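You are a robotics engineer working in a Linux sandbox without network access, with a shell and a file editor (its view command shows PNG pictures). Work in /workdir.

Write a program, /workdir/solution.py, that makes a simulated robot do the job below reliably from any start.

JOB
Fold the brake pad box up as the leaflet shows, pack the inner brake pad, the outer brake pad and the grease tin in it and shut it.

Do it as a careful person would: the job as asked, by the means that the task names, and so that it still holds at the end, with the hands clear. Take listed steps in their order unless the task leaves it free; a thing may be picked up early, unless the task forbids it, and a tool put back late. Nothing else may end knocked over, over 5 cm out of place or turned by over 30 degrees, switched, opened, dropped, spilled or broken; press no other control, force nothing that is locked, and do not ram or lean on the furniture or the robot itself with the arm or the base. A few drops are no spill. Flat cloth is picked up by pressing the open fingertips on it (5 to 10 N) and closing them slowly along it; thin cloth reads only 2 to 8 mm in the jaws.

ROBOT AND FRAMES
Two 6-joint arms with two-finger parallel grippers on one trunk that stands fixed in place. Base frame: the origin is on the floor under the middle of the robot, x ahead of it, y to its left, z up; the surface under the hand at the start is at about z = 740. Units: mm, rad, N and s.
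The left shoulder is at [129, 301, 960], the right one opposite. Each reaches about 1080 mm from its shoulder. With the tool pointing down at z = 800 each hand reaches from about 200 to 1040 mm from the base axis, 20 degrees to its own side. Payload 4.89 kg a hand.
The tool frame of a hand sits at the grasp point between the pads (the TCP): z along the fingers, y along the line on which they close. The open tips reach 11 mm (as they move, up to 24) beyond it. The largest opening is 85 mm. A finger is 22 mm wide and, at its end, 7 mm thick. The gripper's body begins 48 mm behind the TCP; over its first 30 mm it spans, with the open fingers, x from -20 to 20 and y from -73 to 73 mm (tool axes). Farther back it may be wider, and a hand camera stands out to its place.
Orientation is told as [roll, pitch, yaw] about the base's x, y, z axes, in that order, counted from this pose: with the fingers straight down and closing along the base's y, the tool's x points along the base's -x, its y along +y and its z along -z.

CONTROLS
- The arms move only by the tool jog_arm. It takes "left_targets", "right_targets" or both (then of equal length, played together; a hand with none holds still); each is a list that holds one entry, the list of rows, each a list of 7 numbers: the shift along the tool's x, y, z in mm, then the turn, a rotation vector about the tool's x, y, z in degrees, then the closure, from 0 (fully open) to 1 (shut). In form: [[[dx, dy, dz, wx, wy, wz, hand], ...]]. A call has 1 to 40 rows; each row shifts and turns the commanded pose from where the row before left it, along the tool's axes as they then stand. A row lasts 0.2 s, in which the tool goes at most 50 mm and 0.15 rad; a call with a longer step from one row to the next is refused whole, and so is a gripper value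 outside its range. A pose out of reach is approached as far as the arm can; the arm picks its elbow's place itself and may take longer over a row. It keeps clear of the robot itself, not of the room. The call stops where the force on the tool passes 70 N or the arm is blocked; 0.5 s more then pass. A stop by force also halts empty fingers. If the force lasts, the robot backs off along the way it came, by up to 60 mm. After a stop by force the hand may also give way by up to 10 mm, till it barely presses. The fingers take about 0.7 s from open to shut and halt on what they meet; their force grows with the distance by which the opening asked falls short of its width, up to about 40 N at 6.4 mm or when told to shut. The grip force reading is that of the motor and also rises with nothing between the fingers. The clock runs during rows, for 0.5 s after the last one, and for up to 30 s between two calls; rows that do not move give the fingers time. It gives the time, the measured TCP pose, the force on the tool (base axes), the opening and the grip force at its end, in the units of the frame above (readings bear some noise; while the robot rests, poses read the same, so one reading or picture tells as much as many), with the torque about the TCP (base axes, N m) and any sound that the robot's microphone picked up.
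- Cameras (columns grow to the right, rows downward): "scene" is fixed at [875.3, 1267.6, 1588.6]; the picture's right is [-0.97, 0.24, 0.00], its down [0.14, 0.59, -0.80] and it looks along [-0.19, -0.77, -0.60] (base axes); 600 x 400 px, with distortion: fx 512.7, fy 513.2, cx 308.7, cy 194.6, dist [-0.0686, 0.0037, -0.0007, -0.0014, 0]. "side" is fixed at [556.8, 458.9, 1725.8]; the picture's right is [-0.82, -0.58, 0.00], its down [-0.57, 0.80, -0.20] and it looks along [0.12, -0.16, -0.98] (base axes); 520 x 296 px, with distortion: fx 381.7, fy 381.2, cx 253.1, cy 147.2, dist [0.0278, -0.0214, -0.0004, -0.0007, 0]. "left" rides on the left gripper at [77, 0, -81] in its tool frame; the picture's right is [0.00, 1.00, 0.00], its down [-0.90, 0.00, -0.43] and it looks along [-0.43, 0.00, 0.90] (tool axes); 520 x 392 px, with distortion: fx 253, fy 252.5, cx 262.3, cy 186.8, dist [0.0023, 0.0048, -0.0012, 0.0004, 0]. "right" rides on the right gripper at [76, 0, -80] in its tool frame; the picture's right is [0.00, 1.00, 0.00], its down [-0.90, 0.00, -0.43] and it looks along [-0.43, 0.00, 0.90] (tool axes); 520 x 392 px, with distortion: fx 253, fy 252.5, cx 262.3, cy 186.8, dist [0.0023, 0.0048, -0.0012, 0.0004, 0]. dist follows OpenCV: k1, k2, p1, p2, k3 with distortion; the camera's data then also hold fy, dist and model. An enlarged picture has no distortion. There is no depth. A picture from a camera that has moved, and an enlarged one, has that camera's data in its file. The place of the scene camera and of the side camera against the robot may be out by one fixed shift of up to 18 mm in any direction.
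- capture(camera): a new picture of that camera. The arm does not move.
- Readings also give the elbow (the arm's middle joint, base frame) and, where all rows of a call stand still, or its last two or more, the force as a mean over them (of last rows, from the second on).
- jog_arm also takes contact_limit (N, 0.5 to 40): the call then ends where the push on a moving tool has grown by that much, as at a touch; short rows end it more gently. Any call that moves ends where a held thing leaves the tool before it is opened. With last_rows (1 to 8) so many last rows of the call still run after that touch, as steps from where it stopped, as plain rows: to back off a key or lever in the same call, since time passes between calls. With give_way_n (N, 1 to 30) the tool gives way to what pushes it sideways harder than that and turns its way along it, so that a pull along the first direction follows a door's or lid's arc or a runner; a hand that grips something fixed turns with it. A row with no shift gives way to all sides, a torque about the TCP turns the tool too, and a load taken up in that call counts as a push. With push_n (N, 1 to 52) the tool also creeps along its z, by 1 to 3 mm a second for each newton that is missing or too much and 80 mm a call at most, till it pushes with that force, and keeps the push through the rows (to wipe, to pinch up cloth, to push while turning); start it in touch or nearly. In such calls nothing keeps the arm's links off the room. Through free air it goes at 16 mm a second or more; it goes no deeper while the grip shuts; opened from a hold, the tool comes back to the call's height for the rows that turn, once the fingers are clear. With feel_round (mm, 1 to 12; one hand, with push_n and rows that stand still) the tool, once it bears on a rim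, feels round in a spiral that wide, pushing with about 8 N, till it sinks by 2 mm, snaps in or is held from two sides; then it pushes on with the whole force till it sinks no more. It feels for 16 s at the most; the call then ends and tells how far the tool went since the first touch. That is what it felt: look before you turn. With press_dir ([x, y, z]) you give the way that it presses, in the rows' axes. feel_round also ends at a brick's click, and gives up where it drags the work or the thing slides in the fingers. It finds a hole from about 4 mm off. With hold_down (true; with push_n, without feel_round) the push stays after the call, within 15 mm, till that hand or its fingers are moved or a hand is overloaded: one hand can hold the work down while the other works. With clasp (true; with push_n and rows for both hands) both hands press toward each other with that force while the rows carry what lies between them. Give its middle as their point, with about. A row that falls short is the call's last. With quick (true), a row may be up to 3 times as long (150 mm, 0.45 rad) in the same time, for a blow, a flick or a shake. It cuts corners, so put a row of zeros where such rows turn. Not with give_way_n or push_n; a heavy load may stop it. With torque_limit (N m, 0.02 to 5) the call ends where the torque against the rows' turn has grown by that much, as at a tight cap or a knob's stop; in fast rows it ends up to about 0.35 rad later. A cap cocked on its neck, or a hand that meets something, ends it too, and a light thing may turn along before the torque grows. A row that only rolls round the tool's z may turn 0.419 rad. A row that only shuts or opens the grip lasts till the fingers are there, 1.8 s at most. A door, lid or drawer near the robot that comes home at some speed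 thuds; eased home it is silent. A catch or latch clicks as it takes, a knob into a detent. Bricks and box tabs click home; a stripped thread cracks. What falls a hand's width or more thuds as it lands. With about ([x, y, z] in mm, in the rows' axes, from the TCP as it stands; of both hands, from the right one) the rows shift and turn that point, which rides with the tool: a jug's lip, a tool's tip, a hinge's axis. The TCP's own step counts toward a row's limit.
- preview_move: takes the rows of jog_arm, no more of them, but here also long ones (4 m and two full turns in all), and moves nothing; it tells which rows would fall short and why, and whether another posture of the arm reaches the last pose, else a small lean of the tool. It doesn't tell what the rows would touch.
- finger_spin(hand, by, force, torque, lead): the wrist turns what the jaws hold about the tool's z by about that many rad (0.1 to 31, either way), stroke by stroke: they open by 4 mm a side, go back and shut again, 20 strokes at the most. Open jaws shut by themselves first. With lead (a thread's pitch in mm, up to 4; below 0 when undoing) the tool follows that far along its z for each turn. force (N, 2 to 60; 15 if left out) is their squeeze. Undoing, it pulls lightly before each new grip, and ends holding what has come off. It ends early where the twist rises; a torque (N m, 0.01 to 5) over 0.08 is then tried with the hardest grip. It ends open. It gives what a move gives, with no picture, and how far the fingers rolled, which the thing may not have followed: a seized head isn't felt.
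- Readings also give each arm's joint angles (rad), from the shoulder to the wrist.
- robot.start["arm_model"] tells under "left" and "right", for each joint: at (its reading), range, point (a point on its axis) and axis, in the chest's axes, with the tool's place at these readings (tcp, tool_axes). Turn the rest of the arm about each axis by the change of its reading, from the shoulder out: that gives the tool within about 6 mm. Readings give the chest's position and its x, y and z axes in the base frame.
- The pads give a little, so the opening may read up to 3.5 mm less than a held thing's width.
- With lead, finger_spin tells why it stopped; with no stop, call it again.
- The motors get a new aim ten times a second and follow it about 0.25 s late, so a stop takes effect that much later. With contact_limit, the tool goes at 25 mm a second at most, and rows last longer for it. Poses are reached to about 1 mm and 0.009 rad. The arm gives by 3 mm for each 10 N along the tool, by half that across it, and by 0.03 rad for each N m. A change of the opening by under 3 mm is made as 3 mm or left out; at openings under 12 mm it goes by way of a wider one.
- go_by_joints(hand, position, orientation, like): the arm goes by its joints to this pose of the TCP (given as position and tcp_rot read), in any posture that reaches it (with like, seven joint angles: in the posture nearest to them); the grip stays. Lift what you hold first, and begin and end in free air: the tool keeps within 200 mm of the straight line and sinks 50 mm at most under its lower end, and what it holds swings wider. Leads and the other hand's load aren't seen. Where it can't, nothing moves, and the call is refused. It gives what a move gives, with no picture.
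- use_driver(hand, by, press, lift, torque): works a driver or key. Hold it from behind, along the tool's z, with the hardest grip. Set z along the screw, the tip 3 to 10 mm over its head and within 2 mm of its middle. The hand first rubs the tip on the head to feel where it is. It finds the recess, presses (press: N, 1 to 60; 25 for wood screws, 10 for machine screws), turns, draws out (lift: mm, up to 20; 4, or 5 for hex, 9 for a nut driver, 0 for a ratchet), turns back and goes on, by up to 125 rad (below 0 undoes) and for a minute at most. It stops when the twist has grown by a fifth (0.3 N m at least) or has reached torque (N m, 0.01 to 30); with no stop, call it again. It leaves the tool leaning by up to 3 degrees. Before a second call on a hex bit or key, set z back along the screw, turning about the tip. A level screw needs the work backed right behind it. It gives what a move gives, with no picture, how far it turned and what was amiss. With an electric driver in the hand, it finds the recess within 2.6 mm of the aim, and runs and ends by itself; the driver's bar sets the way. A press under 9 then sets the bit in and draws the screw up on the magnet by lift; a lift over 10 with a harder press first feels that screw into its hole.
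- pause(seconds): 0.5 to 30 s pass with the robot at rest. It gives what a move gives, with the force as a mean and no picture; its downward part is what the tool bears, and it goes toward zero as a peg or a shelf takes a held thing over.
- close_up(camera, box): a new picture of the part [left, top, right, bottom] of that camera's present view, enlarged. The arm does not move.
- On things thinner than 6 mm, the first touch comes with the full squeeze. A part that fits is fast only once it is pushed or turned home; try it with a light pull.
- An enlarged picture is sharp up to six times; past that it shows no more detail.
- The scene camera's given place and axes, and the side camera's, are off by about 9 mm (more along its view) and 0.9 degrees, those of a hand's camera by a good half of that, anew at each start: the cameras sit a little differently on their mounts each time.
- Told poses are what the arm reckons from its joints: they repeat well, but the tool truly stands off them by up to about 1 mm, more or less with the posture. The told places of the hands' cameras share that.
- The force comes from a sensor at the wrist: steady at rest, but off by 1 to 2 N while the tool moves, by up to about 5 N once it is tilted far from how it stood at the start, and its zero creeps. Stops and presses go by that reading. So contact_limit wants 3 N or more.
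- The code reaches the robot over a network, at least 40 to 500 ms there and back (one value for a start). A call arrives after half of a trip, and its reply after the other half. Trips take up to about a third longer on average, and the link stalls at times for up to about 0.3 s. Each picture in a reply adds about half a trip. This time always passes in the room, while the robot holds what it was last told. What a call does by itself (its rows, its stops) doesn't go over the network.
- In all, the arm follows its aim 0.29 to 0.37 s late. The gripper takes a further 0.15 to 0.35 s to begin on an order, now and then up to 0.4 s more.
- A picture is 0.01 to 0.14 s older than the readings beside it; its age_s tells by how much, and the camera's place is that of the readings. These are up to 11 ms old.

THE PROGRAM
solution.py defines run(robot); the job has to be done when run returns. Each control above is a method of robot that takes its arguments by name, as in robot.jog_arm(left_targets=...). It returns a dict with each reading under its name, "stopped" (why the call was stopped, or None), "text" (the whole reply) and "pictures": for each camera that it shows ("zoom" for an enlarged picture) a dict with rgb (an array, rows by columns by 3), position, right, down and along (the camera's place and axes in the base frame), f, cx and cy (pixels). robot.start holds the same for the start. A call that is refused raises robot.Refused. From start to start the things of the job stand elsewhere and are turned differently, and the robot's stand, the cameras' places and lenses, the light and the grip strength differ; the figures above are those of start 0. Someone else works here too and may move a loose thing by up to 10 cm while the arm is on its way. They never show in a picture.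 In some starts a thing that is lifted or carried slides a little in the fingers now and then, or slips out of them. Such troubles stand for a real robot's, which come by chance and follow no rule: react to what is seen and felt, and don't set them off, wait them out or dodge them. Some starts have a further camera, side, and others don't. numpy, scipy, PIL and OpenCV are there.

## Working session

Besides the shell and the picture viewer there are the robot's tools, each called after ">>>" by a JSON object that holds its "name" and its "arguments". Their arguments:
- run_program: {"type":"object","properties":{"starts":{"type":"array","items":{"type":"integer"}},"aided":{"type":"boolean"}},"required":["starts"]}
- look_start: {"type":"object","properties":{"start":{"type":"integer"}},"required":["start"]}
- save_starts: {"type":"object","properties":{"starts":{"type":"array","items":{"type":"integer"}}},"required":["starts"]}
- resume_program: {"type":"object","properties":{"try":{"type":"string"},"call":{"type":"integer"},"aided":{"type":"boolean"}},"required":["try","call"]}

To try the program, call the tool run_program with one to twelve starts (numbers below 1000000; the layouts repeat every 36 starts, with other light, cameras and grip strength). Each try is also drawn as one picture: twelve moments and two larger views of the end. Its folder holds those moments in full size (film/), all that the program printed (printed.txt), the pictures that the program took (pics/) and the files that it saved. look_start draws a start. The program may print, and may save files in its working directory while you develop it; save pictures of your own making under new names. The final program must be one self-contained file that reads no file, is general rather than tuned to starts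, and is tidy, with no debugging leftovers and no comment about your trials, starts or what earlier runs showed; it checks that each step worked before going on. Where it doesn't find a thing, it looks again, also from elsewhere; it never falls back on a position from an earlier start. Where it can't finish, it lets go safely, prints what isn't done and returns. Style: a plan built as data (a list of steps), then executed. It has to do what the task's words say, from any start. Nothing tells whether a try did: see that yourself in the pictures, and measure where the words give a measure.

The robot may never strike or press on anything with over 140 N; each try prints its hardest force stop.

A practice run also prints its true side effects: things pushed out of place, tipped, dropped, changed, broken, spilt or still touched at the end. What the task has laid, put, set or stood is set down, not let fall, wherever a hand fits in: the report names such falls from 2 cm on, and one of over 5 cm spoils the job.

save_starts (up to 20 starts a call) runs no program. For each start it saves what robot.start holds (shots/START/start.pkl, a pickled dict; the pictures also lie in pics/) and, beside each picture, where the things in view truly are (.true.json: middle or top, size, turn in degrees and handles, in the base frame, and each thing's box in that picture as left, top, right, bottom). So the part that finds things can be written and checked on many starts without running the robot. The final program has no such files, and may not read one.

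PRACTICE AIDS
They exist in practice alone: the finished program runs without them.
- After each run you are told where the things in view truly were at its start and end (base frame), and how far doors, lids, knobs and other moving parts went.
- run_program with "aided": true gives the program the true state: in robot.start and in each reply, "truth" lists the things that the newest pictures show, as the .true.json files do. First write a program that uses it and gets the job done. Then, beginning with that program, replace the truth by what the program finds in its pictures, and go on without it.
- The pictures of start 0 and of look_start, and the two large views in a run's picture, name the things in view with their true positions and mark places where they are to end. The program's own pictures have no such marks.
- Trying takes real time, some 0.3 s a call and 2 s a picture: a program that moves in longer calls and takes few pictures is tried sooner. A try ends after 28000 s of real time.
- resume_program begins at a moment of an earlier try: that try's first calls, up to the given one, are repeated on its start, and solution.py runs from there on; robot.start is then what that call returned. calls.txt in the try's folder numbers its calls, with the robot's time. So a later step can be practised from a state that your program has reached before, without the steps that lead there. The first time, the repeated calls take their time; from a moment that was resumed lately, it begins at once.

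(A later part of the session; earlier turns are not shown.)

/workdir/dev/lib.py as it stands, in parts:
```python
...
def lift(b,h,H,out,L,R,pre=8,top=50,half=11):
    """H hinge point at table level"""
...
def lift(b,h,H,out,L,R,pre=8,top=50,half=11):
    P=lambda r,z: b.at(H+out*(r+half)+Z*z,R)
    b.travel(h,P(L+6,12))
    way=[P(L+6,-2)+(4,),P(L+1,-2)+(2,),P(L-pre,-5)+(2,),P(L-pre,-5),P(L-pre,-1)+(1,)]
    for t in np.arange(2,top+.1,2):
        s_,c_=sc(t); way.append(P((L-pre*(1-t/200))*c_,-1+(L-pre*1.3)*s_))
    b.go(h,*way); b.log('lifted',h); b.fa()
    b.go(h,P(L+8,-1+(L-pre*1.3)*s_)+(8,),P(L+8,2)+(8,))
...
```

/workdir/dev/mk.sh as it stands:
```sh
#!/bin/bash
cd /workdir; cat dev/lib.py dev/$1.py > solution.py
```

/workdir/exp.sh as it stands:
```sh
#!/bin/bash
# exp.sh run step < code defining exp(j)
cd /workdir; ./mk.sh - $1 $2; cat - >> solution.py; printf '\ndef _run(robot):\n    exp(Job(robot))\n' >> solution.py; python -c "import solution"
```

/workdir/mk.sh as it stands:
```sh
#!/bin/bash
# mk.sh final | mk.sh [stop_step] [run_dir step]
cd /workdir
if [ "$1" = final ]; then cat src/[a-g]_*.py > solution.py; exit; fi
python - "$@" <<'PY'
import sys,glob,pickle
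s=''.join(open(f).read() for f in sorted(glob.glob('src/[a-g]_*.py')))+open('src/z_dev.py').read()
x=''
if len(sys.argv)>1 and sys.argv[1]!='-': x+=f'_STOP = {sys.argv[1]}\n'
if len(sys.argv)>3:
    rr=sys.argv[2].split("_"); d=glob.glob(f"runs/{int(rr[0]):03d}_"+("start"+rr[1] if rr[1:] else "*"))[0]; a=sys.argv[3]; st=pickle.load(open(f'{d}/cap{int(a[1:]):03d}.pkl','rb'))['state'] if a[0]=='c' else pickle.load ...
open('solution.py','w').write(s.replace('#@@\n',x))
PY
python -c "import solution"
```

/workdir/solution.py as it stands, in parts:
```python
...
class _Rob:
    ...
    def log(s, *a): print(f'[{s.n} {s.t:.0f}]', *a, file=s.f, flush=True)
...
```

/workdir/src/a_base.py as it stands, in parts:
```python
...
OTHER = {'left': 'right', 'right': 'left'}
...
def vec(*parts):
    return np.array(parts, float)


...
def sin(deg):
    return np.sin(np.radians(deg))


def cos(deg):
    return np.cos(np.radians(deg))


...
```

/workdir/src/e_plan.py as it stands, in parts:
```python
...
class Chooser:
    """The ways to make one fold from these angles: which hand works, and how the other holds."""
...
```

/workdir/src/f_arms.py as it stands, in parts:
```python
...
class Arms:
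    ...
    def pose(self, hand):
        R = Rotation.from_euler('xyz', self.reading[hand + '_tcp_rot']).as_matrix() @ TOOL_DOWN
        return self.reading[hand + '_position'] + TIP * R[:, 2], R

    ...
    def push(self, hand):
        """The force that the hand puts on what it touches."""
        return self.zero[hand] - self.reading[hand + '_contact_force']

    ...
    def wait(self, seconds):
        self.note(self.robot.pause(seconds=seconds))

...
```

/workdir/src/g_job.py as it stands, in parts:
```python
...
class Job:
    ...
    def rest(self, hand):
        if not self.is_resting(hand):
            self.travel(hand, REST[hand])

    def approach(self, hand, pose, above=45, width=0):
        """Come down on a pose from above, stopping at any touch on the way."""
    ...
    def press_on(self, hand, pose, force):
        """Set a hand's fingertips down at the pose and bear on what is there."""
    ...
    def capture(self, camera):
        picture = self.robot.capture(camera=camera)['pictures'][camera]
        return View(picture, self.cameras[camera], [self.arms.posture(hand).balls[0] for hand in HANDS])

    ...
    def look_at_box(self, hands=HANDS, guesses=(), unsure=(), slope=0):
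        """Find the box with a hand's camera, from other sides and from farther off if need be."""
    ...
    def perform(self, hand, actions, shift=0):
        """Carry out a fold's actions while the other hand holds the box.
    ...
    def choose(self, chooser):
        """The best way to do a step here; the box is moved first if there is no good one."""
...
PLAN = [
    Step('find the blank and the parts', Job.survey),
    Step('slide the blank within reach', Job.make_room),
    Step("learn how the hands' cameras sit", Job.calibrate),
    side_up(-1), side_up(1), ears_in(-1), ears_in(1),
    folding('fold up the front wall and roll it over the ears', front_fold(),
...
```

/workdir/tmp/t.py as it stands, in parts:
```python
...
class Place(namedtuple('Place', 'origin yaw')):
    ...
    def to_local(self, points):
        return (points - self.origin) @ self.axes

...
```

```bash
cd /workdir; cat > tmp/lift_exp.py <<'E'
def tr(j,name):
    for c in ('scene','side','left','right'):
        if c in j.cameras:
            j.robot.capture(camera=c)
            if name in j.robot.fresh: return j.robot.truth[name]['now']
    return -99
def show(j,h,name,tag,hinge,out,L):
    t=tr(j,name); B=j.room.box; a=j.arms; p=B.to_local(a.pose(h)[0])-hinge; F=a.push(h)@B.axes
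    j.robot.log(f'{tag} ang {t:.1f} reach {p@out-11:.1f} z {p[2]:.1f} corner-over-tip {1.5+L*sin(t)-1.5*cos(t)-p[2]:.2f} N {-F@out:.1f} up {F[2]:.1f}')
def start(j,k):
    room=j.room; step=PLAN[k]
    h, actions, hold = j.choose(Chooser(step.fold, room.angles)); holder=OTHER[h]
    j.press_on(holder, room.box.pose(hold), 15); j.look_at_box([h])
    j.approach(h, room.box.pose(actions[0][:2])); j.pressing.add(h); j.perform(h,actions[1:2])
    return h,actions
E
(cat tmp/lift_exp.py; cat <<'E'
def exp(j):
    h,actions=start(j,8); lift=actions[2]; g=('left wing',vec(-87,200,0),-X,34.7)
    def sh(tag): show(j,h,g[0],tag,*g[1:])
    s=j.perform(h,lift.moves); sh('sq')
    for i in (1,3,5,7,10):
        j.perform(h,[lift.rise[i]._replace(step=1)],s); sh(f'r{2*i}')
    for i in range(5):
        j.arms.wait(1); sh('wait')
    for m in lift.rest[1::2]:
        j.perform(h,[m._replace(step=1.5)],s); sh('on')
E
) | ./exp.sh 70_5 8
```

```text
runs/070_start5 call 261
```

```bash
cd /workdir; ls; wc -l src/*; cat mk.sh; cat tmp/lift_exp.py; tail -60 solution.py
```

```text
dev
exp.sh
lg.sh
mk.sh
pics
runs
shots
sm.sh
solution.py
src
st.sh
start0
tmp
x.sh
   151 src/a_base.py
   115 src/b_box.py
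   304 src/c_see.py
   196 src/d_folds.py
   448 src/e_plan.py
   103 src/f_arms.py
   647 src/g_job.py
   119 src/z_dev.py
  2083 total
#!/bin/bash
# mk.sh final | mk.sh [stop_step] [run_dir step]
cd /workdir
if [ "$1" = final ]; then cat src/[a-g]_*.py > solution.py; exit; fi
python - "$@" <<'PY'
import sys,glob,pickle
s=''.join(open(f).read() for f in sorted(glob.glob('src/[a-g]_*.py')))+open('src/z_dev.py').read()
x=''
if len(sys.argv)>1 and sys.argv[1]!='-': x+=f'_STOP = {sys.argv[1]}\n'
if len(sys.argv)>3:
    rr=sys.argv[2].split("_"); d=glob.glob(f"runs/{int(rr[0]):03d}_"+("start"+rr[1] if rr[1:] else "*"))[0]; a=sys.argv[3]; st=pickle.load(open(f'{d}/cap{int(a[1:]):03d}.pkl','rb'))['state'] if a[0]=='c' else pickle.load(open(f'{d}/state{int(a):02d}.pkl','rb')); x+=f'_RESUME = {st!r}\n'; print(d,'call',st['n'])
open('solution.py','w').write(s.replace('#@@\n',x))
PY
python -c "import solution"
def tr(j,name):
    for c in ('scene','side','left','right'):
        if c in j.cameras:
            j.robot.capture(camera=c)
            if name in j.robot.fresh: return j.robot.truth[name]['now']
    return -99
def show(j,h,name,tag,hinge,out,L):
    t=tr(j,name); B=j.room.box; a=j.arms; p=B.to_local(a.pose(h)[0])-hinge; F=a.push(h)@B.axes
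    j.robot.log(f'{tag} ang {t:.1f} reach {p@out-11:.1f} z {p[2]:.1f} corner-over-tip {1.5+L*sin(t)-1.5*cos(t)-p[2]:.2f} N {-F@out:.1f} up {F[2]:.1f}')
def start(j,k):
    room=j.room; step=PLAN[k]
    h, actions, hold = j.choose(Chooser(step.fold, room.angles)); holder=OTHER[h]
    j.press_on(holder, room.box.pose(hold), 15); j.look_at_box([h])
    j.approach(h, room.box.pose(actions[0][:2])); j.pressing.add(h); j.perform(h,actions[1:2])
    return h,actions
    _init(self, *a); j = _JOB[0]
    if not j or 'changed by as much' in a[0] and 'probe' in [f.name for f in _tb.extract_stack()]: return
    j.robot.log('TROUBLE', a[0][:70], [f.name for f in _tb.extract_stack()[-7:-1] if f.name != 'new'])
    if 'fell short' in a[0] or 'stopped in' in a[0]:
        P = {h: j.arms.posture(h) for h in HANDS}
        j.robot.log('   why', [l[:200] for l in j.arms.reading['text'].split('\n') if ':' not in l[:28] and 'joints allow' not in l][:3], 'gap', between(P['left'].balls, P['right'].balls).round())
        for h in HANDS: j.robot.log('   ', h, 'at', j.arms.pose(h)[0], 'local', j.room.box and j.room.box.to_local(j.arms.pose(h)[0]), 'z', j.arms.pose(h)[1][:, 2].round(2).tolist(), 'roll', P[h].roll.round(), 'slack', P[h].slack.round(), 'push', j.arms.push(h))
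Trouble.__init__ = _tr
_jobinit = Job.__init__
def _ji(self, robot):
    _jobinit(self, robot); _JOB[0] = self
    if _RESUME: _load(self, _RESUME)
Job.__init__ = _ji
_carry = carry_out
class _Stop(Exception): pass
def carry_out(job, step):
    if step.name in job.done:
        job.done.remove(step.name); job.done.sort(key=[s.name for s in PLAN].index); return None
    i = [s.name for s in PLAN].index(step.name); R = job.robot
    if _STOP is not None and i > _STOP: raise _Stop
    _pk.dump(_state(job), open(f'state{i:02d}.pkl', 'wb')); R.log('=====', i, step.name)
    out = _carry(job, step)
    if i == 0 and job.room.table: R.log('table', job.room.table, 'leaflet', job.room.leaflet, job.room.things, _cmp(job))
    if i == 2: R.log('cams', {h: job.cameras[h].error for h in HANDS}, _cmp(job))
    return out
_run = run
def run(robot):
    R = _Rob(robot)
    try: _run(R)
    except _Stop: pass
    except Exception: R.log(_tb.format_exc()); print(_tb.format_exc()[-900:])
    R.log('END cpu', round(_time.process_time()))
def tr(j,name):
    for c in ('scene','side','left','right'):
        if c in j.cameras:
            j.robot.capture(camera=c)
            if name in j.robot.fresh: return j.robot.truth[name]['now']
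    return -99
def show(j,h,name,tag,hinge,out,L):
    t=tr(j,name); B=j.room.box; a=j.arms; p=B.to_local(a.pose(h)[0])-hinge; F=a.push(h)@B.axes
    j.robot.log(f'{tag} ang {t:.1f} reach {p@out-11:.1f} z {p[2]:.1f} corner-over-tip {1.5+L*sin(t)-1.5*cos(t)-p[2]:.2f} N {-F@out:.1f} up {F[2]:.1f}')
def start(j,k):
    room=j.room; step=PLAN[k]
    h, actions, hold = j.choose(Chooser(step.fold, room.angles)); holder=OTHER[h]
    j.press_on(holder, room.box.pose(hold), 15); j.look_at_box([h])
    j.approach(h, room.box.pose(actions[0][:2])); j.pressing.add(h); j.perform(h,actions[1:2])
    return h,actions
def exp(j):
    h,actions=start(j,8); lift=actions[2]; g=('left wing',vec(-87,200,0),-X,34.7)
    def sh(tag): show(j,h,g[0],tag,*g[1:])
    s=j.perform(h,lift.moves); sh('sq')
    for i in (1,3,5,7,10):
        j.perform(h,[lift.rise[i]._replace(step=1)],s); sh(f'r{2*i}')
    for i in range(5):
        j.arms.wait(1); sh('wait')
    for m in lift.rest[1::2]:
        j.perform(h,[m._replace(step=1.5)],s); sh('on')

def _run(robot):
    exp(Job(robot))
```

```bash
cd /workdir; cat src/a_base.py src/b_box.py
```

```text
"""Fold the brake pad box, pack the two pads and the grease tin, and shut it.

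Lengths are in mm, angles in degrees. A hand's pose is (tip, R): the point where the shut
fingers end, and the tool's axes. The box frame has its origin on the table under the middle
of the box's floor, y towards the lid and z up.
"""
import contextlib
import itertools
from collections import namedtuple

import cv2
import numpy as np
from scipy.optimize import least_squares
from scipy.spatial import cKDTree
from scipy.spatial.transform import Rotation

X, Y, Z = np.eye(3)
HANDS = ('left', 'right')
OTHER = {'left': 'right', 'right': 'left'}
SIGN = {'left': 1, 'right': -1}
TOOL_DOWN = np.diag([-1., 1., -1.])
TABLE_Z = 740.
TIP = 24.
FINGER = 11.
FULL_OPENING = 85.2


class Trouble(Exception):
    """A step can't go on the way it was planned."""


# ---------------------------------------------------------------- geometry

def vec(*parts):
    return np.array(parts, float)


def unit(v):
    return v / np.linalg.norm(v)


def sin(deg):
    return np.sin(np.radians(deg))


def cos(deg):
    return np.cos(np.radians(deg))


def heading(deg):
    return vec(cos(deg), sin(deg), 0)


def bearing(v):
    return np.degrees(np.arctan2(v[1], v[0]))


def wrap(deg):
    return (deg + 180) % 360 - 180


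def spin(turn):
    """The rotation by a vector whose length is in degrees."""
    return cv2.Rodrigues(np.radians(turn))[0]


def turn_of(R):
    return np.degrees(Rotation.from_matrix(R).as_rotvec())


def tool(camera_side, lean_to=None, lean=0):
    """Axes of a tool that points down, with its x to camera_side and its wrist leant over."""
    R = np.column_stack([camera_side, np.cross(camera_side, Z), -Z])
    return spin(np.cross(Z, lean_to) * lean) @ R if lean else R


def stack(poses):
    return np.array([p[0] for p in poses]), np.array([p[1] for p in poses])


def resting_on(point, R):
    """The pose in which the lowest corner of the shut fingers touches the point."""
    return point + R[:, :2] @ (vec(FINGER, 7) * np.clip(R[2, :2] * 10, -1, 1)), R


def finger_shortfall(opening):
    """How far the fingertips stay behind the tip point at this opening."""
    return 57 - np.sqrt(57.5 ** 2 - (37 - (FULL_OPENING - opening) / 2) ** 2)


# ---------------------------------------------------------------- the arms' shape

# Balls that cover the gripper: tool x, tool y, height over the tip, radius.
GRIPPER = np.array([
    (0, 0, 13, 13), (0, 0, 32, 15), (0, 17, 56, 18), (0, -17, 56, 18), (0, 44, 90, 20),
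    (0, -44, 90, 20), (0, 0, 88, 22), (0, 28, 116, 22), (0, -28, 116, 22), (-38, 0, 127, 22),
    (82, 0, 127, 26), (52, 0, 152, 14), (0, 0, 150, 41), (0, 0, 188, 41), (0, 0, 226, 41)], float)
LINK_RADII = vec(42, 42, 42, 42, 46, 42, 42, 42, 42, 42, 44, 48, 63, 60, 66, 52, 52, 52, 52, 62)
RADII = np.concatenate([GRIPPER[:, 3], LINK_RADII])
JOINT_STIFFNESS = vec(2000, 2000, 2000, 500, 500, 500)


def gripper_balls(tips, Rs):
    return tips[:, None] + np.einsum('nij,kj->nki', Rs, GRIPPER[:, :3] * (1, 1, -1))


class Posture:
    """Where an arm's joints and links lie for a row of hand poses."""

    def __init__(self, hand, tips, Rs):
        s = SIGN[hand]
        self.z = z = Rs[:, :, 2]
        self.wrist = wrist = tips - 266 * z
        self.shoulder = shoulder = vec(60, 420 * s, 960) + 0 * tips
        out = wrist - shoulder
        radius = np.maximum(np.hypot(out[:, 0], out[:, 1]), 135)
        pan = np.arctan2(out[:, 1], out[:, 0]) + s * np.arcsin(134 / radius)
        ahead = np.stack([np.cos(pan), np.sin(pan), 0 * pan], 1)
        self.across = across = s * np.cross(ahead, Z)
        bend = -s * np.cross(z, across)
        self.bend = bend = bend / np.linalg.norm(bend, axis=1, keepdims=True)
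        self.knuckle = knuckle = wrist - 100 * bend
        far, high = ((knuckle - shoulder) * ahead).sum(1), knuckle[:, 2] - 960
        span = np.hypot(far, high)
        fold = np.arccos(np.clip((span ** 2 - 425 ** 2 - 392 ** 2) / (2 * 425 * 392), -1, 1))
        rise = np.arctan2(far, high) - np.arctan2(392 * np.sin(fold), 425 + 392 * np.cos(fold))
        self.elbow = elbow = shoulder + 425 * (np.sin(rise)[:, None] * ahead + np.cos(rise)[:, None] * Z)
        self.pan = np.degrees(pan)
        self.roll = roll = np.degrees(np.arctan2((Rs[:, :, 1] * bend).sum(1), -(Rs[:, :, 0] * bend).sum(1)))
        self.slack = np.minimum.reduce([2 * (812 - span), far - 170, 5 * (172 - abs(roll))])
        fore, upper = knuckle - 130 * across, elbow + 138 * across
        links = [wrist + 8 * z, wrist - 22 * z, wrist + 20 * bend, wrist - 50 * bend, knuckle + 20 * across,
                 knuckle - 50 * across, fore - 20 * across]
        links += [fore + (elbow - fore) * k for k in (.15, .32, .49, .66, .83)]
        links += [elbow, elbow + 80 * across, upper + 10 * across]
        links += [upper + (shoulder - elbow) * k for k in (.2, .4, .6, .8, 1)]
        self.balls = np.concatenate([gripper_balls(tips, Rs), np.stack(links, 1)], 1)

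    def compliance(self):
        """How far the tip gives for each newton, in the first of the poses."""
        z, tip = self.z[0], self.wrist[0] + 266 * self.z[0]
        axes = ((Z, self.shoulder), (self.across[0], self.shoulder), (self.across[0], self.elbow),
                (self.across[0], self.knuckle), (self.bend[0], self.wrist), (z, self.wrist))
        J = np.array([np.cross(axis, tip - point[0]) for axis, point in axes]).T
        return .85 * (J / JOINT_STIFFNESS @ J.T / 1000 + .17 * np.eye(3) + .13 * np.outer(z, z))


def gaps(a, ra, b, rb):
    """Smallest gap between each set of balls in a and the balls b."""
    d2 = (a * a).sum(-1)[..., None] + (b * b).sum(-1) - 2 * a @ b.T
    return (np.sqrt(np.maximum(d2, 0)) - ra[:, None] - rb).min((-1, -2))


# ---------------------------------------------------------------- the shapes of the box and the things

CARD = 3.
Panel = namedtuple('Panel', 'parent hinge out outline')


def both_halves(half):
    return half + [(-x, y) for x, y in reversed(half)]


def flat_panels():
    """Every panel of the flat blank: what it hangs on, its crease and its outline."""
    panels = {
        'floor': Panel(None, (0, 0), Y, both_halves([(91.5, -74), (91.5, 74)])),
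        'front wall': Panel('floor', (0, -74), -Y, both_halves([(93, -117), (93, -78), (91.5, -74)])),
        'wall top': Panel('front wall', (0, -117), -Y, both_halves([(88.5, -124), (89, -117)])),
        'inner wall': Panel('wall top', (0, -124), -Y, both_halves(
            [(32, -164), (35, -167), (65, -167), (68, -164), (85.2, -164), (88.5, -124)])),
        'back wall': Panel('floor', (0, 74), Y, both_halves([(91.5, 74), (91.5, 117)])),
        'lid': Panel('back wall', (0, 117), Y, both_halves([(87, 117), (87, 255)])),
        'flap': Panel('lid', (0, 255), Y, both_halves([(81.5, 255), (70.5, 289.5)])),
    }
    for s, name in ((-1, 'left '), (1, 'right ')):
        for part, parent, hinge, out, outline in (
                ('side', 'floor', (91.5, 0), s * X, [(91.5, -70.7), (134.5, -70.7), (134.5, 70.7), (91.5, 70.7)]),
                ('front ear', name + 'side', (0, -70.7), -Y,
                 [(94.5, -126), (121.5, -126), (132.3, -106), (132.3, -70.7), (94.5, -70.7)]),
                ('back ear', name + 'side', (0, 70.7), Y,
                 [(94.5, 70.7), (132.3, 70.7), (132.3, 100), (122, 120), (94.5, 120)]),
                ('wing', 'lid', (87, 0), s * X, [(87, 122), (94, 124), (100, 128), (107.5, 135.5), (115.4, 148),
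                                                 (121.7, 161), (121.7, 234), (87, 248)])):
            panels[name + part] = Panel(parent, (s * hinge[0], hinge[1]), out, [(s * x, y) for x, y in outline[::s]])
    return panels


PANELS = flat_panels()
FLAT = {name: 0. for name in PANELS}
SIDE_NAME = {-1: 'left ', 1: 'right '}


def rim(outline, spacing):
    """Points along a counter-clockwise outline, with its direction at each."""
    points, along = [], []
    for a, b in zip(np.array(outline, float), np.roll(outline, -1, 0)):
        n = max(1, round(np.linalg.norm(b - a) / spacing))
        points += [a + (b - a) * (i + .5) / n for i in range(n)]
        along += [unit(b - a)] * n
    return np.array(points), np.array(along)


def raised(points, z):
    points = np.asarray(points, float)
    return np.concatenate([points, np.full(points.shape[:-1] + (1,), float(z))], -1)


def fold(angles):
    """For each panel (R, t) that takes its flat points to where they are at these crease angles."""
    frames = {'floor': (np.eye(3), np.zeros(3))}
    for name, panel in PANELS.items():
        if panel.parent:
            R, t = frames[panel.parent]
            turn, hinge = spin(vec(panel.out[1], -panel.out[0], 0) * angles[name]), vec(*panel.hinge, CARD / 2)
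            frames[name] = R @ turn, R @ (hinge - turn @ hinge) + t
    return frames


def card_points(angles):
    """Points that outline the folded card in the box frame, for keeping clear of it."""
    return np.concatenate([raised(rim(PANELS[name].outline, 14)[0], CARD / 2) @ R.T + t
                           for name, (R, t) in fold(angles).items()])


class Place(namedtuple('Place', 'origin yaw')):
    """A frame that stands upright on the table."""

    @property
    def axes(self):
        c, s = cos(self.yaw), sin(self.yaw)
        return np.array([[c, -s, 0], [s, c, 0], [0, 0, 1]])

    def to_base(self, points):
        return self.origin + points @ self.axes.T

    def to_local(self, points):
        return (points - self.origin) @ self.axes

    def pose(self, local):
        return (self.to_base(local[0]), self.axes @ local[1]) + tuple(local[2:])

    def moved(self, dx, dy, turn=0):
        return Place(self.origin + (dx, dy, 0), self.yaw + turn)


def slab(outline, low, high):
    return np.concatenate([raised(outline, low), raised(outline, high)])


def placed(parts, place, angles=None):
    """The points of each slab in the base frame; angles are those of the box's creases."""
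    if angles is None:
        return [place.to_base(points) for points in parts.values()]
    return [place.to_base(parts[name] @ R.T + t) for name, (R, t) in fold(angles).items()]


THING_HEIGHT = 18.
BOX = {name: slab(panel.outline, 0, CARD) for name, panel in PANELS.items()}
RIMS = {name: np.stack([raised(points, 0), raised(points, CARD), raised(points + along, 0)], 1)
        for name, panel in PANELS.items() for points, along in [rim(panel.outline, 7)]}
PAD = {'lining': slab(both_halves([(34, -21), (43, -8), (43, 8), (34, 21)]), 0, THING_HEIGHT),
       'lugs': slab(both_halves([(54, -7), (54, 7)]), 0, 6)}
TIN = {'lid': slab([23 * heading(t)[:2] for t in range(0, 360, 15)], 0, THING_HEIGHT)}
INNER, OUTER, GREASE = 'inner brake pad', 'outer brake pad', 'grease tin'
SOLIDS = {INNER: PAD, OUTER: PAD, GREASE: TIN}
```

```bash
cd /workdir; cat src/d_folds.py
```

```text
# ---------------------------------------------------------------- how each fold is made
# A fold is a list of actions in the box frame. One hand works, the other holds the box down.

NO_PUSH = np.zeros(3)
Move = namedtuple('Move', 'tip R step push', defaults=(8, NO_PUSH))   # push: force put on the card there
Feel = namedtuple('Feel', 'push along')     # settle on that force; the touch tells where the card is
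Press = namedtuple('Press', 'push low high seconds')    # settle on that force at a height within these
Meet = namedtuple('Meet', 'push')           # check that the card bears at least that force
Brace = namedtuple('Brace', 'push')         # the holding hand's force from here on
Sweep = namedtuple('Sweep', 'moves')        # moves that give up if something jams
Lift = namedtuple('Lift', 'moves rise rest out hold')   # grip an edge and rise, till it stays on the finger
Shove = namedtuple('Shove', 'end')          # push the inner wall's foot forward till the tip is at this y
Seat = namedtuple('Seat', 'moves')          # repeat till the tabs are heard to click home
Dwell = namedtuple('Dwell', 'seconds')
Fold = namedtuple('Fold', 'facings actions spots stages')


def either_way(out):
    return [tool(out), tool(-out)]


def raise_edge(hinge, out, length, R, top=50, late=9, force=24, clear=6):
    """Lift a panel that lies flat by pressing a finger's side on its free edge and swinging up."""
    def beside(reach, z):
        return hinge + out * (reach + FINGER) + z * Z

    def swung(t):
        push = -np.interp(t, (force - 9, force + 11), (force, late)) * (cos(t) * out + 1.3 * sin(t) * Z) - 2 * Z
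        return Move(beside(length * cos(t), length * sin(t)), R, 4, push)
    squeeze, start = -force * out - 4 * Z, Move(beside(length + clear, 12), R)
    first = [start, Move(beside(length + clear, 0), R, 4, -4 * Z), Feel(-4 * Z, Z),
             Move(beside(length + clear, .8), R), Move(beside(length, .8), R, 4), Move(beside(length, 0), R, 2, -8 * Z),
             Feel(-8 * Z, Z), Move(beside(length, 0), R, 2, squeeze), Feel(squeeze, None)]
    rest = [swung(t) for t in range(22, top + 1, 2)] + [Move(beside(length + 8, length * sin(top) - 4), R)]
    return [start, Brace(5 * out - 45 * Z), Lift(first, [swung(t) for t in range(0, 21, 2)], rest, out, late / 2)]


def push_over(hinge, out, length, R, end, radius):
    """Push a panel that stands off the table on to the angle end."""
    def behind(t):
        if t < 90:
            reach, z = length * cos(t) + 1.5 * sin(t), max(2, (radius + 1.5) * sin(t) - (90 - t) / 4)
        else:
            reach, z = radius * cos(t) + 1.5 * sin(t), 1.5 + radius * sin(t) - 1.5 * cos(t)
        return Move(hinge + out * (reach + FINGER) + z * Z, R, 6)
    return [Move(hinge + out * (length + 8 + FINGER) + 3 * Z, R)] + [behind(t) for t in range(10, end + 1, 5)]


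def side_fold(s):
    """Card springs back, so the side is creased far past upright."""
    hinge, out = 91.5 * s * X, s * X

    def actions(R, angles):
        lift = raise_edge(hinge, out, 43, R) if angles[SIDE_NAME[s] + 'side'] < 7 else []
        press = -23 * Z - 5 * out
        return lift + push_over(hinge, out, 43, R, 150, 33) + [
            Move(hinge - 20 * out + 13 * Z, R, 3, press), Press(press, 6, 20, 6),
            Move(hinge - 19 * out + 20 * Z, R), Move(hinge + 2 * out + 36 * Z, R), Move(hinge + 25 * out + 45 * Z, R)]
    return Fold(either_way(out), actions, [(-s * x, y) for x in (40, 20) for y in (0, -35, 35)],
                [{SIDE_NAME[s] + 'side': t} for t in (90, 160)])


def ear_fold(s):
    """Swing in both ears of a side, then stand the side upright again."""
    def actions(R, angles):
        done = [Move(vec(s * 130, 0, 62), R), Brace(-30 * Z)]
        for e, ear in ((-1, 'front ear'), (1, 'back ear')):
            def behind(t, z=None):
                ahead, back = e * cos(t) * Y - s * sin(t) * X, e * sin(t) * Y + s * cos(t) * X
                z = np.interp(t, (50, 95), (7, 24)) if z is None else z
                offset = 35 * ahead + (1.5 + FINGER * abs(cos(t)) + 10 * abs(sin(t))) * back
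                return Move(vec(s * 91.5, e * 70.7, z) + offset, R, 12)
            if angles[SIDE_NAME[s] + ear] < 70:
                done += [behind(-85, 62), behind(-85), Sweep([behind(t) for t in range(-80, 161, 10)]), Dwell(1.5),
                         behind(135), behind(110), behind(110, 62)]
        return done + [Move(vec(s * x, 0, z), R, step) for x, z, step in (
            (126, 62, 20), (126, 28, 12), (108, 28, 8), (101, 28, 2), (101, 28, 2), (120, 28, 4), (120, 62, 12))]
    return Fold(either_way(s * X), actions, [(-s * x, y) for x in (40, 20) for y in (0, -25, 25)], [{}])


def front_fold():
    """Roll the wall top and the inner wall over the ears and seat the tabs in their slots."""
    def roll(R):
        return [Move(vec(0, -183, 30), R), Move(vec(0, -182, 1), R)] + [Move(vec(0, y, z), R, 3) for y, z in (
            (-173, 1), (-167, 8), (-161, 14), (-151, 24), (-136, 38), (-121, 50), (-106, 59), (-89, 63), (-73, 62),
            (-61, 57), (-52, 50), (-33, 38), (-32, 30), (-32, 4.5))]

    def roll_again(R):
        """Creases that have been folded once are soft: a leant finger's corner draws the wall along."""
        return [Move(vec(0, -150, 30), R), Brace(-30 * Z)] + push_over(-74 * Y, -Y, 47, R, 90, 38)[1:] + [
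            Move(vec(0, y + FINGER * cos(lean), z + FINGER * sin(lean)), tool(R[:, 0], -Y, lean), 3)
            for y, z, lean in ((-95, 33, 28), (-92, 39, 28), (-84, 42.5, 28), (-76, 45, 28), (-67, 44.5, 28), (-61, 42, 24),
                               (-56, 38, 16), (-51, 32, 8), (-46, 24, 0), (-43, 15, 0), (-43, 4.5, 0))]

    def actions(R, angles):
        bent = angles['front wall'] + angles['wall top'] + angles['inner wall']
        done = raise_edge(-117 * Y, -Y, 47, R, top=56, late=6, force=17) if bent < 12 else []
        done += roll(R) if bent < 75 else roll_again(R)
        stroke = [Move(vec(0, y, z), R, 1.5, vec(0, -ahead, up)) for y, z, ahead, up in (
            (-50, 9, 12, 6), (-52, 15, 12, 5), (-54.4, 16.6, 19, 3), (-54.7, 15.5, 24, -12), (-54.7, 9.3, 24, -14))]
        return done + [Brace(10 * Y - 48 * Z), Shove(-47), Seat(stroke + [Dwell(.5)]),
                       Move(vec(0, -48, 9), R, 3), Brace(-30 * Z), Move(vec(0, -44, 60), R),
                       Move(vec(0, -70, 58), R), Move(vec(0, -70, 46), R, 3, -22 * Z), Press(-22 * Z, 43, 49.5, 2),
                       Move(vec(0, -70, 62), R, 4)]
    return Fold(either_way(-Y), actions, [(x, 40) for x in (0, -20, 20, -40, 40)], [{}])


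def wing_fold(s):
    """Crease the wing flat, then ease it back to just past upright so that it slips inside the side."""
    hinge, out = vec(87 * s, 200, 0), s * X

    def actions(R, angles):
        lift = raise_edge(hinge, out, 34.7, R) if angles[SIDE_NAME[s] + 'wing'] < 7 else []
        return lift + push_over(hinge, out, 34.7, R, 150, 25.5) + [
            Move(hinge - 20 * out + 14 * Z, R, 3), Move(hinge - 20 * out + 6.5 * Z, R, 3, -14 * Z),
            Press(-14 * Z, 5, 12, 6)] + [Move(hinge + x * out + z * Z, R, step) for x, z, step in (
                (-20, 14, 8), (0, 30, 8), (20, 46, 8), (-30, 46, 15), (-30, 25, 8), (-14.5, 25, 3), (-14.5, 25, 3),
                (-28, 25, 4), (-28, 50, 12))]
    return Fold(either_way(out), actions, [(-s * x, y) for x in (40, 20) for y in (190, 160, 220)],
                [{SIDE_NAME[s] + 'wing': t} for t in (90, 170)])


def flap_fold():
    """The flap is left springy: its press on the front wall is what keeps the lid shut."""
    def actions(R, angles):
        lift = raise_edge(255 * Y, Y, 34.5, R) if angles['flap'] < 7 else []
        return lift + push_over(255 * Y, Y, 34.5, R, 115, 26) + [Meet(-2 * Y), Move(vec(0, 305, 32), R, 10)]
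    return Fold(either_way(Y), actions, [(x, y) for x in (0, -30, 30) for y in (150, 175)], [{'flap': 110}])


def lid_lift():
    """Crease the lid on the back wall, which opens a gap under it."""
    def actions(R, angles):
        return raise_edge(117 * Y, Y, 139.5, R, top=54, late=8, force=11, clear=26) + [Move(vec(0, 300, 115), R, 12)]
    return Fold(either_way(Y), actions, [(x, -30) for x in (0, -35, 35)], [{'lid': 50}])


def lid_root(wall):
    return vec(0, 74 + 43 * cos(wall), 1.5 + 43 * sin(wall))


def on_lid(wall, lid, radius, offset=1.5):
    """The point outside the lid at this distance from its crease."""
    t = wall + lid
    return lid_root(wall) + radius * vec(0, cos(t), sin(t)) + offset * vec(0, sin(t), -cos(t))


def back_fold():
    """A leant finger slips under the lid's side edge and swings it up with the back wall."""
    def actions(R, angles):
        s, gap = np.sign(R[0, 0]), max(angles['lid'] + 2 * angles['back wall'], 15)

        def corner(x, y, z, step=5):
            return Move(vec(s * x, y, max(z, 13.5)) + FINGER * R[:, 0], R, step)

        def under(wall, lid, depth):
            t = wall + lid
            _, y, z = on_lid(wall, lid, radius, 1.5 + 13 * sin(t) + max(depth * 1.43 * cos(t), 4 * cos(t)))
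            return corner(87 - depth, y, z)
        radius = np.clip(19 / np.tan(np.radians(min(gap, 30))), 40, 80)
        y = 130 + radius
        return [corner(108, y, 45), Brace(-25 * Z), corner(104, y, 13.5), corner(79, y, 13.5)] + [
            under(*k) for k in ((5, 25, 9), (12, 27, 10), (22, 30, 11), (34, 33, 12), (46, 36, 13), (57, 38, 14),
                                (66, 40, 14))] + [Dwell(5)] + [
            under(*k, 14) for k in ((55, 34), (42, 28), (30, 24))] + [corner(125, 165, 50, 10)]
    return Fold([tool(s * X, s * X, 35) for s in (-1, 1)], actions, [(x, -35) for x in (0, -35, 35)],
                [{'back wall': wall, 'lid': 40} for wall in (30, 68)])


def lid_finger(wall, lid, radius, lean):
    R = tool(Y, Y, lean)
    return Move(on_lid(wall, lid, radius) + FINGER * R[:, 0], R, 4)


def flap_finger(y, z, lean=9):
    R = tool(-Y, -Y, lean)
    return Move(vec(0, y, z) + FINGER * R[:, 0], R, 8)


# Shutting: one finger swings the lid over while the other backs the box, then both tuck the flap in.
# The finger starts high on the lid, so that the gripper's body stays above the flap.
LID_WAIT = Move(vec(0, 255, 72), tool(Y, Y, 12))
LID_SWING = [lid_finger(60, 40, 70, 20)._replace(step=5)] + [lid_finger(*k) for k in (
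    (64, 39, 48, 25), (70, 35, 30, 25), (78, 33, 30, 25), (88, 34, 31, 25),
    (89, 36, 50, 24), (90, 42, 64, 22), (90, 55, 68, 20), (90, 66, 70, 18))]
LID_TUCK = [lid_finger(90, lid, 70 + (lid - 66) / 7, 18)
            for lid in (66, 66, 66, 66, 66, 66, 66, 66, 67, 68.5, 70, 71.5, 73, 75, 77, 79, 80.5, 81, 81)]
FLAP_TUCK = [flap_finger(*k) for k in (
    (-84, 80), (-81, 76), (-79, 71.5), (-76.5, 67), (-73.5, 62.5), (-70, 58.5), (-66, 55), (-63, 52), (-61.5, 50),
    (-61, 49), (-61, 49), (-61, 49), (-61, 49), (-61, 49), (-61, 49), (-61, 49), (-62.5, 49), (-70, 49.5), (-90, 52))]
FLAP_WAIT = flap_finger(-118, 62)
BACKSTOP = [flap_finger(-98, 28, 26), flap_finger(-77, 26, 26)]
FLAP_REACH = [flap_finger(-102, 30, 26), flap_finger(-104, 80), flap_finger(-90, 82)]
LID_PRESS = [lid_finger(90, 86, 74, 14), lid_finger(90, 88.7, 75, 12)]
```

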